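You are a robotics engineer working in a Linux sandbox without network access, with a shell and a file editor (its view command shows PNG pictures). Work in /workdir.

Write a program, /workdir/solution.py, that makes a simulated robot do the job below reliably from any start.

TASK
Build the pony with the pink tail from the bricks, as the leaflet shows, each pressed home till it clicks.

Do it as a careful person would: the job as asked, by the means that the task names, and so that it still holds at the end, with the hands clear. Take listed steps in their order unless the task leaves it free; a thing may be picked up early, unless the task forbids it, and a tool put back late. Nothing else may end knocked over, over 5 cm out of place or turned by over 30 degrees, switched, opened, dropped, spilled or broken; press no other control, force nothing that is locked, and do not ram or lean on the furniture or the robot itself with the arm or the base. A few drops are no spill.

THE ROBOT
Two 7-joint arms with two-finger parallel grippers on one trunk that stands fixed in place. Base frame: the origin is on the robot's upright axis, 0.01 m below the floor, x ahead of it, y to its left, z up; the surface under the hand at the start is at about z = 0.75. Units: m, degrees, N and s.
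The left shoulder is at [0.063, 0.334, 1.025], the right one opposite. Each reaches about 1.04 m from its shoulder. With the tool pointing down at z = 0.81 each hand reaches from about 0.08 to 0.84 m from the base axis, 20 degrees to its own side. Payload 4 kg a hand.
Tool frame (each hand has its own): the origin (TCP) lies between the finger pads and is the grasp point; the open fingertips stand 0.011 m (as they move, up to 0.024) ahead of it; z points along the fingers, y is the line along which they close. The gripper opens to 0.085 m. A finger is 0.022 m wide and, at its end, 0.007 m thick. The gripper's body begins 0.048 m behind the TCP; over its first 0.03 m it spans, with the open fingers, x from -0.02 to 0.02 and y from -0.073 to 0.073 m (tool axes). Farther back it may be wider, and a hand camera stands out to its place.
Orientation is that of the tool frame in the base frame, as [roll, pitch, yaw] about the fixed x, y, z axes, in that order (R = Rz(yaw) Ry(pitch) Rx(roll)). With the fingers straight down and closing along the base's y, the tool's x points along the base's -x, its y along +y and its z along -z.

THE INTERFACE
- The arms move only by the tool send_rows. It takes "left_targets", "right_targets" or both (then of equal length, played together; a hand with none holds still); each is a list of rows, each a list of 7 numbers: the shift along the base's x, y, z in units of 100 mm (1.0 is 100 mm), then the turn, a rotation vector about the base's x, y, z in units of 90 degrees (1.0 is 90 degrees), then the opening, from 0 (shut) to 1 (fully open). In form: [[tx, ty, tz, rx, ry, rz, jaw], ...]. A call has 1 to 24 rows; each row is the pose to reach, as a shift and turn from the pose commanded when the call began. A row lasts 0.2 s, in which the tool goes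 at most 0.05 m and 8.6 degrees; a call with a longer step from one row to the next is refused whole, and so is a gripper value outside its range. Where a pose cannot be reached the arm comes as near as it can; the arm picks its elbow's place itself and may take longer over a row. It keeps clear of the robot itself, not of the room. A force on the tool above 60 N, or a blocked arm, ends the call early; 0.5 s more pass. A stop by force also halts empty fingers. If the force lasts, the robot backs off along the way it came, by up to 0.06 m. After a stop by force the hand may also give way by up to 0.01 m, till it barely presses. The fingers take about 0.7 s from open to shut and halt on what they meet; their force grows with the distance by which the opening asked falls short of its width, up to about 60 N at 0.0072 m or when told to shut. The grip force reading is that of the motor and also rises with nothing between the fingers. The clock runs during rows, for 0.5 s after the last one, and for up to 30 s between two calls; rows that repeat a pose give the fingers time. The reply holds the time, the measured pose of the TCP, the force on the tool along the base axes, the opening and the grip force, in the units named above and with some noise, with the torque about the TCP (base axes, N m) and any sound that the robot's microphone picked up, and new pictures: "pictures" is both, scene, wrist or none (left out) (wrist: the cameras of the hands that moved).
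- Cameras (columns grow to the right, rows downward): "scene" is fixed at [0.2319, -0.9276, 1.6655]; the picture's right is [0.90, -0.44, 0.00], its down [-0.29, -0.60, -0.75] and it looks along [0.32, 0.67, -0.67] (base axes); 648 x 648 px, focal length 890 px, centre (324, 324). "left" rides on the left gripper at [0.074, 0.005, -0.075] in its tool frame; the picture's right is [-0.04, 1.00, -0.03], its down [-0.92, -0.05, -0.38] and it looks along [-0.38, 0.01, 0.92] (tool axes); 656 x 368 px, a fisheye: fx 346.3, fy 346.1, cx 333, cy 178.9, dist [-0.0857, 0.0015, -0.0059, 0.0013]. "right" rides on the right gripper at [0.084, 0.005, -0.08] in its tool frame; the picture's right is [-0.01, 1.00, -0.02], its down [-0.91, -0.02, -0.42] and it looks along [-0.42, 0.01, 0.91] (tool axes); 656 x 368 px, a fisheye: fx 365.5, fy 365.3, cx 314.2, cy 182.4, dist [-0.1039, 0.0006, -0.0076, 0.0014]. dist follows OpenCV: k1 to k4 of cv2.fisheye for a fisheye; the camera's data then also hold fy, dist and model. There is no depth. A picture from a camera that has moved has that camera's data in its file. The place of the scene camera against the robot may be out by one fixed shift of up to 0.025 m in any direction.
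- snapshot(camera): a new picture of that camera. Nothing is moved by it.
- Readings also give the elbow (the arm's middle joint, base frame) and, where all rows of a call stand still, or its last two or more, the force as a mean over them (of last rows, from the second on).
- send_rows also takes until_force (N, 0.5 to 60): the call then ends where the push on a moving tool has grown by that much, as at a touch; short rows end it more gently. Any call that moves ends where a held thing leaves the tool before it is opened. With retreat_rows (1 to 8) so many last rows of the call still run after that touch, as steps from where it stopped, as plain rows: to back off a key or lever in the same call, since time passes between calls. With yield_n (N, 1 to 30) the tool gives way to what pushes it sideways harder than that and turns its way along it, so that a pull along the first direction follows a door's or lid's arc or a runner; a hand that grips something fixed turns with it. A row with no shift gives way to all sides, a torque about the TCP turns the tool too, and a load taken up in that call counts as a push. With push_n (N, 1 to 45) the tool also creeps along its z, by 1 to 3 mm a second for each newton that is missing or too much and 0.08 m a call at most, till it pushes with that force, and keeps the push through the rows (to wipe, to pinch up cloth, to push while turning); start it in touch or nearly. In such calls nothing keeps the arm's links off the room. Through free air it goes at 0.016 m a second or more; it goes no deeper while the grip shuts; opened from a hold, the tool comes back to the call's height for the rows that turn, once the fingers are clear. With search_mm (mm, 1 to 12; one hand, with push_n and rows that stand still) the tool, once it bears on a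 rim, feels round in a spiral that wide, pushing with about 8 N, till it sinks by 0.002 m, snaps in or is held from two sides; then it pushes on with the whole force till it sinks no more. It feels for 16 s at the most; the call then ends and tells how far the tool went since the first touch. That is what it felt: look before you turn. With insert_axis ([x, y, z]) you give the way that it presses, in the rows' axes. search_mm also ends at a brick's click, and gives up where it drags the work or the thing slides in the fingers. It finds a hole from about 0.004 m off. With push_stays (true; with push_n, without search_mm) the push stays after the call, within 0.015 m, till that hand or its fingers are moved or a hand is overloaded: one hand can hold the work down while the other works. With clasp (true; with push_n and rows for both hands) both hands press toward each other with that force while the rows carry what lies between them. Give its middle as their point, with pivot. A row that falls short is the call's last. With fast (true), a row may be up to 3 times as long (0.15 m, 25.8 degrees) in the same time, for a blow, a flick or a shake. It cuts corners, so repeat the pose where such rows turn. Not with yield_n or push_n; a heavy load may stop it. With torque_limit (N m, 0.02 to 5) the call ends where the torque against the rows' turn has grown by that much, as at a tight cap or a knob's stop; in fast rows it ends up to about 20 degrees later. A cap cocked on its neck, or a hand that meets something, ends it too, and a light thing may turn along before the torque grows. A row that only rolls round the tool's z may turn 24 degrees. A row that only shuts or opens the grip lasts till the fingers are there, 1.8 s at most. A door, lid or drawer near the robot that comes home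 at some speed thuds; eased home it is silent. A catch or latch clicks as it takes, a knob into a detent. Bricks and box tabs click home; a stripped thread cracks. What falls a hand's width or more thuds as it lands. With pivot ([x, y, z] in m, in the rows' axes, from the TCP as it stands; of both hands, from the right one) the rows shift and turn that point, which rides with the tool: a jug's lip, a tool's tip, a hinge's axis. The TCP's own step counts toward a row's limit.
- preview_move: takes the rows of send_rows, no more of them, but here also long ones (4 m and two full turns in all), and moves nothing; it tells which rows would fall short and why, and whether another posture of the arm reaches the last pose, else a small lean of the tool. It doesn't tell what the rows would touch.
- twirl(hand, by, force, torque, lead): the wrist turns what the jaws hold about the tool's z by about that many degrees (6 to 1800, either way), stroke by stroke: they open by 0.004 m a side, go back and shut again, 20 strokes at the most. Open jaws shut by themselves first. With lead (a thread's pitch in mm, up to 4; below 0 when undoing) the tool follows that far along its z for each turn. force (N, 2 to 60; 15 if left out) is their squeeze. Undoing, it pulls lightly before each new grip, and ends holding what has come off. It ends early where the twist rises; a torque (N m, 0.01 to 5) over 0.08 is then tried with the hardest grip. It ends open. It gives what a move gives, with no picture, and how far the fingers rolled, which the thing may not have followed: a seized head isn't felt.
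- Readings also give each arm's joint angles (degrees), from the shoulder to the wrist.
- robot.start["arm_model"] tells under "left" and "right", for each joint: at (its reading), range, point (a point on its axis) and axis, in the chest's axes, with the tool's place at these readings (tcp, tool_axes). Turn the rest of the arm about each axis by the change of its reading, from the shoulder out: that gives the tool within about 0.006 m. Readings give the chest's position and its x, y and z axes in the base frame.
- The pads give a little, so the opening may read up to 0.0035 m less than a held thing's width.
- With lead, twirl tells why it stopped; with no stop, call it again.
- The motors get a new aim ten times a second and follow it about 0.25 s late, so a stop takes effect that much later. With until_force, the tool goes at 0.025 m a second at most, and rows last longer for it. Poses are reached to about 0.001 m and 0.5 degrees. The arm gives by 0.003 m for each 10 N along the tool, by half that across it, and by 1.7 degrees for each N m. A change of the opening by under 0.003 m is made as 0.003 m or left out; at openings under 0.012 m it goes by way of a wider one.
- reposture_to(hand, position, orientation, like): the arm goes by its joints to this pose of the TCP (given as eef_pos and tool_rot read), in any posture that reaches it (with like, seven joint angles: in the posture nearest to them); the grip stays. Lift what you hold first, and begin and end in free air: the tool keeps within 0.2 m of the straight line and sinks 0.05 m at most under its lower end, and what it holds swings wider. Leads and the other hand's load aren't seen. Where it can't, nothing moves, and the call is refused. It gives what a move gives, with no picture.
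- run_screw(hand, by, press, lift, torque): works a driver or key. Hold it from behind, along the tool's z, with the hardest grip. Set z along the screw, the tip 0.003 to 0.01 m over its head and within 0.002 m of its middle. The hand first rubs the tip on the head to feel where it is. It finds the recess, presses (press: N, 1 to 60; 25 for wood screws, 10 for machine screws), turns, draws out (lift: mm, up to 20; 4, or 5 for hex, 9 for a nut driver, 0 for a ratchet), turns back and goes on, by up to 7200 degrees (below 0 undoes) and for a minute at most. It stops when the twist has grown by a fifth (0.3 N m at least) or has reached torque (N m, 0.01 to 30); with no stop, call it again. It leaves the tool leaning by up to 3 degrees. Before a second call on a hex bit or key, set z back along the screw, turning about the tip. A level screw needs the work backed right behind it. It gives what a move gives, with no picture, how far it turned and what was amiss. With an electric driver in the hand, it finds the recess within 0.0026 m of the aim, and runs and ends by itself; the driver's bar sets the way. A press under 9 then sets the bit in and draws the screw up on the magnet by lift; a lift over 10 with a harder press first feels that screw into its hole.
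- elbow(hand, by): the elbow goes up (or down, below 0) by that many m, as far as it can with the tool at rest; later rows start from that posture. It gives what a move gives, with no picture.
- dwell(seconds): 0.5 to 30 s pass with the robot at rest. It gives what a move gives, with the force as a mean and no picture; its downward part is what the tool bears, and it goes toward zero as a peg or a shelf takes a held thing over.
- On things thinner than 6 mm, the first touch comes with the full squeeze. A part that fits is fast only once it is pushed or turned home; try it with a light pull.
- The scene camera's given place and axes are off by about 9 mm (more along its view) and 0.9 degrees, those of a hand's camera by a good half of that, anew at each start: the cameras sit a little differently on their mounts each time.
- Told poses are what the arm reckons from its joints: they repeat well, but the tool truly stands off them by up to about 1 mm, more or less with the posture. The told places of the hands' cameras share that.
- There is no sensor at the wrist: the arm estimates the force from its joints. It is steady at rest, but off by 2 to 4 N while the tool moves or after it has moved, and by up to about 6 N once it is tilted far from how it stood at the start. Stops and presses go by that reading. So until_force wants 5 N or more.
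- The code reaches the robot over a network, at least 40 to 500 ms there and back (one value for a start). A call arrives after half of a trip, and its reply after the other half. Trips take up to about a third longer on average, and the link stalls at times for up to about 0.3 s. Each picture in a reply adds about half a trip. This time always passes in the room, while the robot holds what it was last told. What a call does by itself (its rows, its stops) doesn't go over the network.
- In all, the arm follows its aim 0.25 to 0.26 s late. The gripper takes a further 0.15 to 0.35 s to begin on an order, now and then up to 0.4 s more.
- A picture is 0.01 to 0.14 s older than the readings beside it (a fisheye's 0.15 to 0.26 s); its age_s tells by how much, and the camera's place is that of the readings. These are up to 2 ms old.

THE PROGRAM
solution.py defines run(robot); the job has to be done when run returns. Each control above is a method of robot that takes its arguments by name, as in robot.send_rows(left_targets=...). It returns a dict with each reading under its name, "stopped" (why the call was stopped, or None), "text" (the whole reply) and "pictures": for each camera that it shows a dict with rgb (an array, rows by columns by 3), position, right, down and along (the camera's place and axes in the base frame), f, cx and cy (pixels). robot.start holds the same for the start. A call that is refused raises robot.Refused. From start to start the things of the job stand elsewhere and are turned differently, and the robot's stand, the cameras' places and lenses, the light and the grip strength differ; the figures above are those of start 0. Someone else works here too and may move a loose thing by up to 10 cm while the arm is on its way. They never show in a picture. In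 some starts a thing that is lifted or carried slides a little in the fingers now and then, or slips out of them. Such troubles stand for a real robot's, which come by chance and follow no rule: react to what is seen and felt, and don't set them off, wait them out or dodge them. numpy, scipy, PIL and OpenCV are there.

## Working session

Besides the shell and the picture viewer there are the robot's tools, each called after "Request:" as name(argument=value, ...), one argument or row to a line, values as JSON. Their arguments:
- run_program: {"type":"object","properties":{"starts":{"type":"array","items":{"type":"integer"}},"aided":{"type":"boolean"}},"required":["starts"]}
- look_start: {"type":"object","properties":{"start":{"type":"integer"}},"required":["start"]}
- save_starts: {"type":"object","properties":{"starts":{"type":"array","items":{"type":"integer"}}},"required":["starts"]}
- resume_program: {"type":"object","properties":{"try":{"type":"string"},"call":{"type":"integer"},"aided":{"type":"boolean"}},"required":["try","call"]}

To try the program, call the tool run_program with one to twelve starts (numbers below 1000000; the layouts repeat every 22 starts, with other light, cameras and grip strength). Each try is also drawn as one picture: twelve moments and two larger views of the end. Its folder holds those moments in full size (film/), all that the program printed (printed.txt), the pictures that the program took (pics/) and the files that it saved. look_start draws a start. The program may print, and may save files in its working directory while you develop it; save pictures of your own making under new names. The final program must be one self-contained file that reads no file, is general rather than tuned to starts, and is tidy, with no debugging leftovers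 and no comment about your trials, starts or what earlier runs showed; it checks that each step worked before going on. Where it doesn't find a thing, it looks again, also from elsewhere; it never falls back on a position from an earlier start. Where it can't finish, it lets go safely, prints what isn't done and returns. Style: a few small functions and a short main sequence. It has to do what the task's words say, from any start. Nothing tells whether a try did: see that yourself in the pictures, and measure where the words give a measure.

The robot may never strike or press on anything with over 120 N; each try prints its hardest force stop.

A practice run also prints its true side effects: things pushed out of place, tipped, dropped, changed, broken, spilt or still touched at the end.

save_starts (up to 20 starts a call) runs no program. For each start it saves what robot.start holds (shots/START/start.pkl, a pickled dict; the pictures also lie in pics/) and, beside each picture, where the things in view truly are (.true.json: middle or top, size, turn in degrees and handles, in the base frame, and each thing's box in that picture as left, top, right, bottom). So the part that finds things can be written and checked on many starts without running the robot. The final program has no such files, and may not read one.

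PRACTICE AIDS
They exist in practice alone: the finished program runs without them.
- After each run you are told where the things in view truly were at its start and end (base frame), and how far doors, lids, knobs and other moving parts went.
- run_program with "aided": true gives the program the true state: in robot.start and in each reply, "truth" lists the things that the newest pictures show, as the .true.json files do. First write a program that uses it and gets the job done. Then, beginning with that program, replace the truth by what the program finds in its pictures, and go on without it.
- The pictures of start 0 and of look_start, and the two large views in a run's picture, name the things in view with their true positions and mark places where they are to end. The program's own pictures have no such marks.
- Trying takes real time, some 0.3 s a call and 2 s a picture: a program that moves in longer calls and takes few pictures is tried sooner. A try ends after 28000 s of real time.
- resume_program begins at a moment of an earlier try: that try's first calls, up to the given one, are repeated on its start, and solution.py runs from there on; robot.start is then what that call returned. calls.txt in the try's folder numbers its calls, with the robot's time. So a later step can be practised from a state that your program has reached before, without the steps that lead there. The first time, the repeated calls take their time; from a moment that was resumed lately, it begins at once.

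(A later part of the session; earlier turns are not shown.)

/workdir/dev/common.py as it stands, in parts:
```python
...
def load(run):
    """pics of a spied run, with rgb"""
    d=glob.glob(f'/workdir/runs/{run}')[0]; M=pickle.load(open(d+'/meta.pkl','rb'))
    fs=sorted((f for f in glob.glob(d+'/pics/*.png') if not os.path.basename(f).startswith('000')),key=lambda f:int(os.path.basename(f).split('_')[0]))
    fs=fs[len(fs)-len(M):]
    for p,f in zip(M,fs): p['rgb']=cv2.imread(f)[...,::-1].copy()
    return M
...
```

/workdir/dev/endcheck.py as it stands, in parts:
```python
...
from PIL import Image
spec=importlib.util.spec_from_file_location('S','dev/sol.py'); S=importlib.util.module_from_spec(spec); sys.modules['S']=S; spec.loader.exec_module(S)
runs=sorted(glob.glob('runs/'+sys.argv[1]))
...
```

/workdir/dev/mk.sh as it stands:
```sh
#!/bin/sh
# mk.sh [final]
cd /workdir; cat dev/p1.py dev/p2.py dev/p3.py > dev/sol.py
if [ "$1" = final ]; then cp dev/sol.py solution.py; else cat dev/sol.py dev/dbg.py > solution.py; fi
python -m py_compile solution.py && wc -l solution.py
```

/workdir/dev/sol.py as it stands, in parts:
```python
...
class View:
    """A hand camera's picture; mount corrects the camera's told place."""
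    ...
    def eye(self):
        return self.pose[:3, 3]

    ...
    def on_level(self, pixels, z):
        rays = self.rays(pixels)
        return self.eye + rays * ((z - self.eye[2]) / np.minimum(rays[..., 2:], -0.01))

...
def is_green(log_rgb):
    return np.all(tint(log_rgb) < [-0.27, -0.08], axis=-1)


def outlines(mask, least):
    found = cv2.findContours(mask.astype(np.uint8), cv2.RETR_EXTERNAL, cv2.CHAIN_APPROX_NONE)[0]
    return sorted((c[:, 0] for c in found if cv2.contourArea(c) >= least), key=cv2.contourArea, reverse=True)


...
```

View /workdir/m1.png

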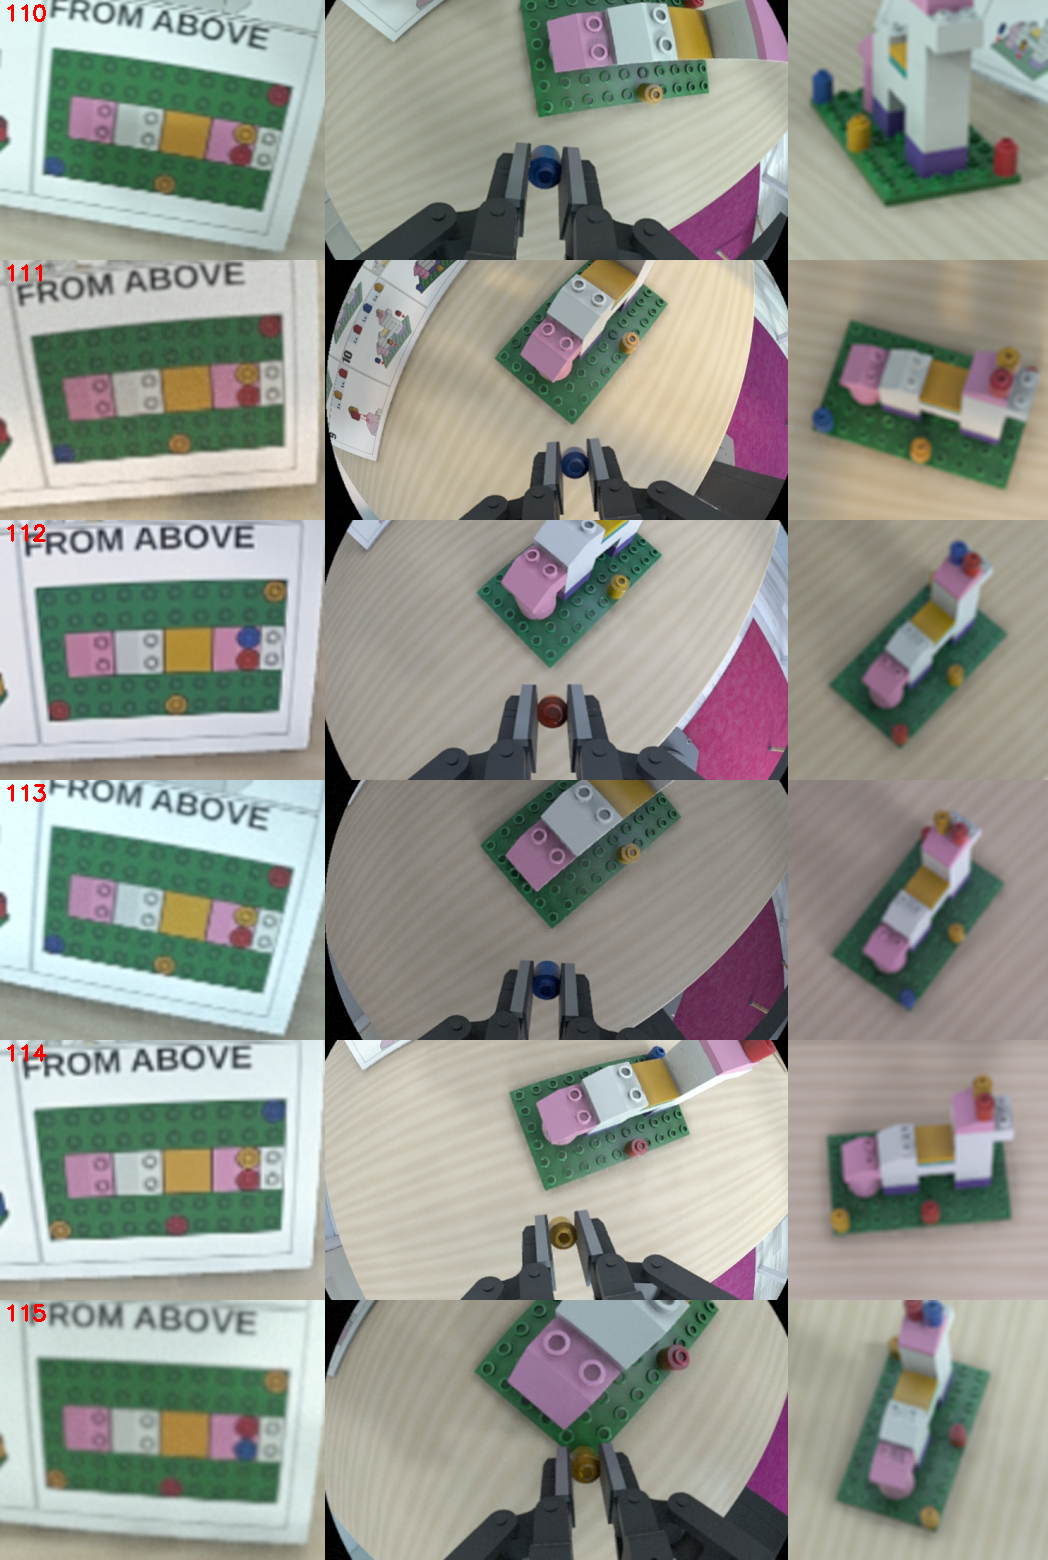

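View /workdir/m.png

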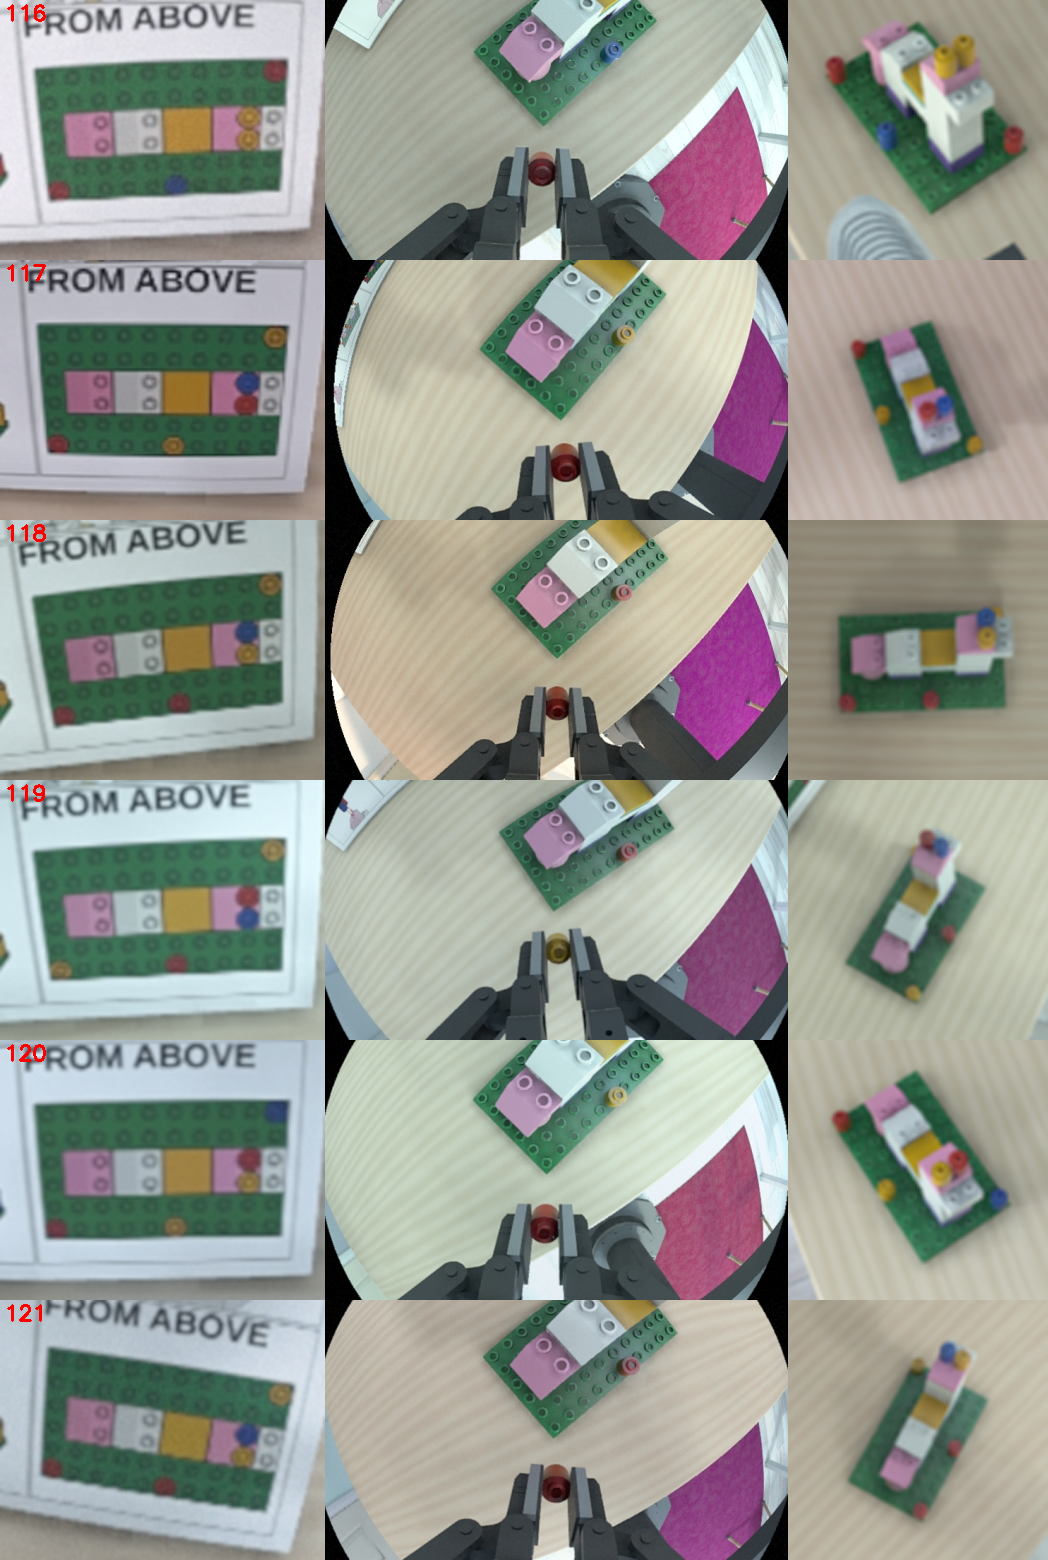

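```bash
cd /workdir && python - <<'EOF'
import glob, numpy as np, cv2
from PIL import Image
pics=sorted(glob.glob('runs/030_start113/pics/*.png'),key=lambda f:int(f.split('/')[-1].split('_')[0]))
print([p.split('/')[-1][:-4] for p in pics[-45:]])
sel=pics[-36:-4]
ims=[]
for f in sel:
    a=cv2.resize(np.array(Image.open(f).convert('RGB')),(394,221),interpolation=cv2.INTER_AREA); a=(255*(a/255)**0.7).astype(np.uint8)
    cv2.putText(a,f.split('/')[-1][:-4],(4,18),0,0.6,(255,255,0),2); ims.append(a)
Image.fromarray(np.vstack([np.hstack(ims[i:i+4]) for i in range(0,32,4)])).save('m.png')
EOF
grep -c . runs/030_start113/calls.txt; grep -vE "send_rows$|reposture_to$" runs/030_start113/calls.txt | head
```

```text
['466_right', '472_right', '475_right', '484_right', '490_right', '493_right', '502_right', '507_right', '522_right', '541_right', '543_right', '545_right', '547_right', '549_right', '551_right', '561_right', '568_right', '571_right', '580_right', '582_right', '584_right', '586_right', '588_right', '590_right', '597_right', '600_right', '605_right', '607_right', '612_right', '614_right', '622_right', '629_right', '632_right', '637_right', '639_right', '644_right', '646_right', '651_right', '653_right', '663_left', '669_left', '672_left', '679_left', '685_left', '688_left']
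638
```

View /workdir/m.png

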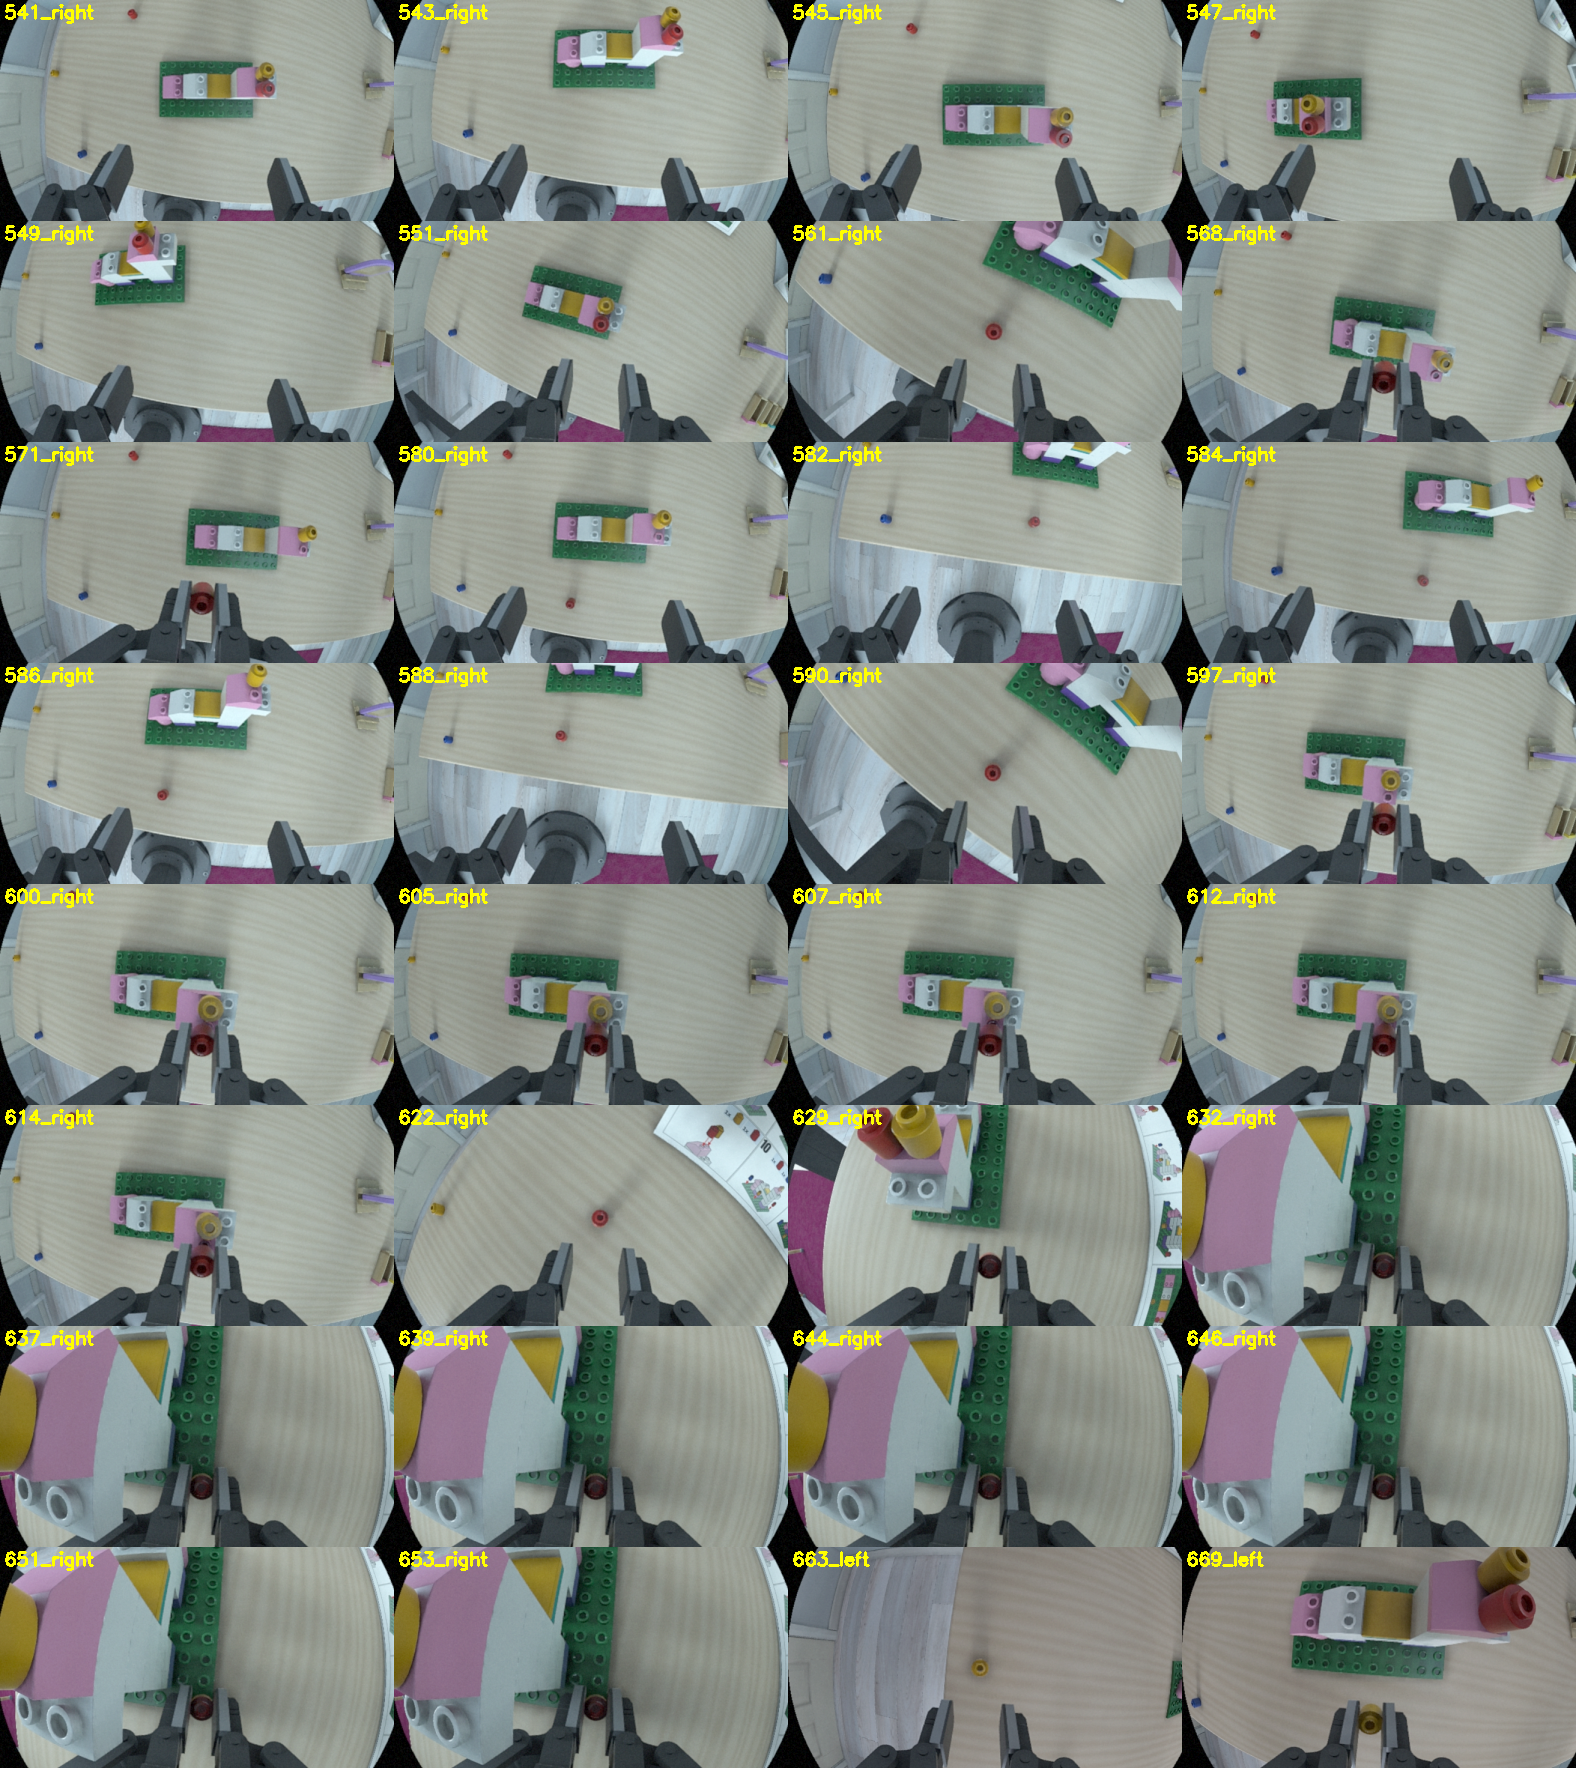

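```bash
cd /workdir && cp solution.py dev/final_030.py && python - <<'EOF'
import sys, glob, json, importlib.util, numpy as np, cv2
from PIL import Image
spec=importlib.util.spec_from_file_location('S','dev/sol.py'); S=importlib.util.module_from_spec(spec); sys.modules['S']=S; spec.loader.exec_module(S)
pics=sorted(glob.glob('runs/030_start113/pics/*.png'),key=lambda f:int(f.split('/')[-1].split('_')[0]))
def view(f):
    d=json.load(open(f[:-4]+'.json')); d['rgb']=np.array(Image.open(f).convert('RGB')); return S.View(d,np.eye(4))
sel=[f for f in pics if 466<=int(f.split('/')[-1].split('_')[0])<=580]
ims=[]
for f in sel:
    v=view(f)
    o=S.outlines(S.is_green(cv2.GaussianBlur(v.log,(0,0),1)),300)
    if o:
        p=v.on_level(np.vstack(o),0.738); p=p[p[:,0]<0.8]
        if len(p): print(f.split('/')[-1], p[:,:2].min(0).round(3), p[:,:2].max(0).round(3), 'eye', v.eye.round(4))
    a=cv2.resize(v.rgb,(492,276),interpolation=cv2.INTER_AREA); a=(255*(a/255)**0.7).astype(np.uint8)
    cv2.putText(a,f.split('/')[-1][:-4],(4,18),0,0.6,(255,255,0),2); ims.append(a)
Image.fromarray(np.vstack([np.hstack(ims[i:i+3]) for i in range(1,10,3)])).save('m.png')
EOF
```

```text
472_right.png [ 0.624 -0.17 ] [ 0.732 -0.009] eye [ 0.7167 -0.1357  1.0736]
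475_right.png [ 0.624 -0.171] [ 0.733 -0.009] eye [ 0.7343 -0.128   1.0107]
484_right.png [ 0.622 -0.18 ] [ 0.73  -0.013] eye [ 0.6299 -0.3383  0.933 ]
490_right.png [ 0.624 -0.17 ] [ 0.733 -0.009] eye [ 0.7229 -0.1409  1.0464]
493_right.png [ 0.623 -0.17 ] [ 0.733 -0.009] eye [ 0.7224 -0.1417  1.0107]
502_right.png [ 0.627 -0.178] [ 0.734 -0.016] eye [ 0.7267 -0.1417  1.0077]
507_right.png [ 0.627 -0.175] [ 0.733 -0.01 ] eye [ 0.6857 -0.1452  1.0924]
522_right.png [ 0.626 -0.176] [ 0.733 -0.011] eye [ 0.6862 -0.1462  1.0922]
541_right.png [ 0.627 -0.175] [ 0.734 -0.009] eye [ 0.6624 -0.0897  1.0725]
543_right.png [ 0.626 -0.175] [ 0.731 -0.009] eye [ 0.6142 -0.0877  1.0427]
545_right.png [ 0.626 -0.173] [ 0.735 -0.01 ] eye [ 0.7041 -0.0878  1.0427]
547_right.png [ 0.625 -0.177] [ 0.734 -0.011] eye [ 0.7045 -0.2078  1.0426]
549_right.png [ 0.625 -0.175] [ 0.733 -0.014] eye [ 0.6142 -0.2078  1.0425]
551_right.png [ 0.628 -0.177] [ 0.735 -0.011] eye [ 0.7002 -0.1411  1.0778]
561_right.png [ 0.621 -0.22 ] [ 0.679 -0.059] eye [ 0.5948 -0.0858  0.9329]
568_right.png [ 0.62  -0.217] [ 0.72  -0.058] eye [ 0.7259 -0.1423  1.046 ]
571_right.png [ 0.62  -0.219] [ 0.72  -0.058] eye [ 0.663  -0.0899  1.0717]
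580_right.png [ 0.619 -0.219] [ 0.72  -0.058] eye [ 0.6534 -0.1363  1.0728]
```

View /workdir/m.png

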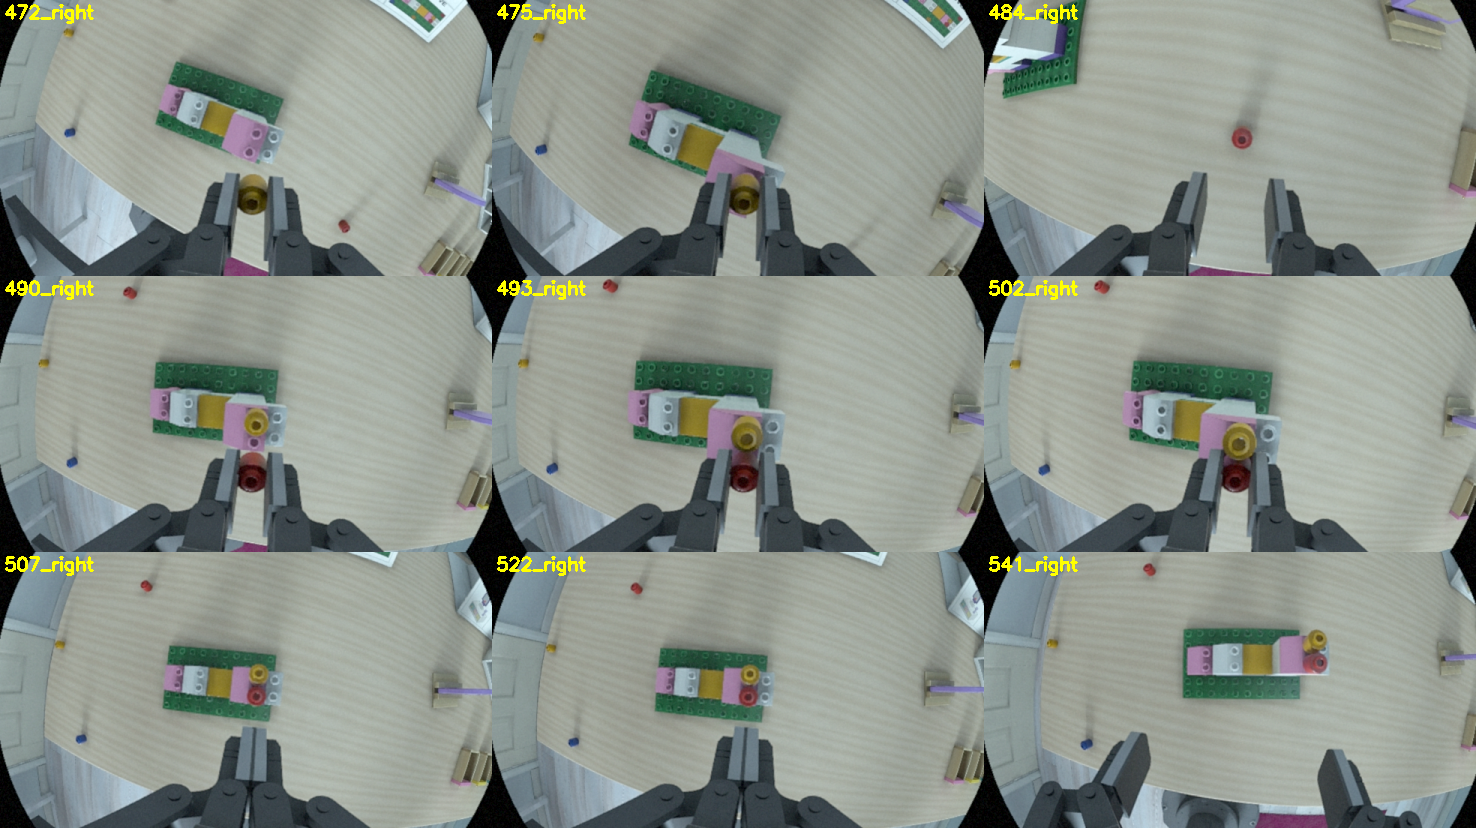

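```bash
cd /workdir && sh dev/mk.sh && grep -h -o "HEARD [^{S]*" runs/02[5-9]_*/log.txt | sed 's/[0-9.]\+/N/g' | sort | uniq -c | sort -rn | head -30
```

```text
1501 solution.py
    463 HEARD click 
      5 HEARD click, pop 
      4 HEARD thud 
      1 HEARD thud, thud 
      1 HEARD pop 
```

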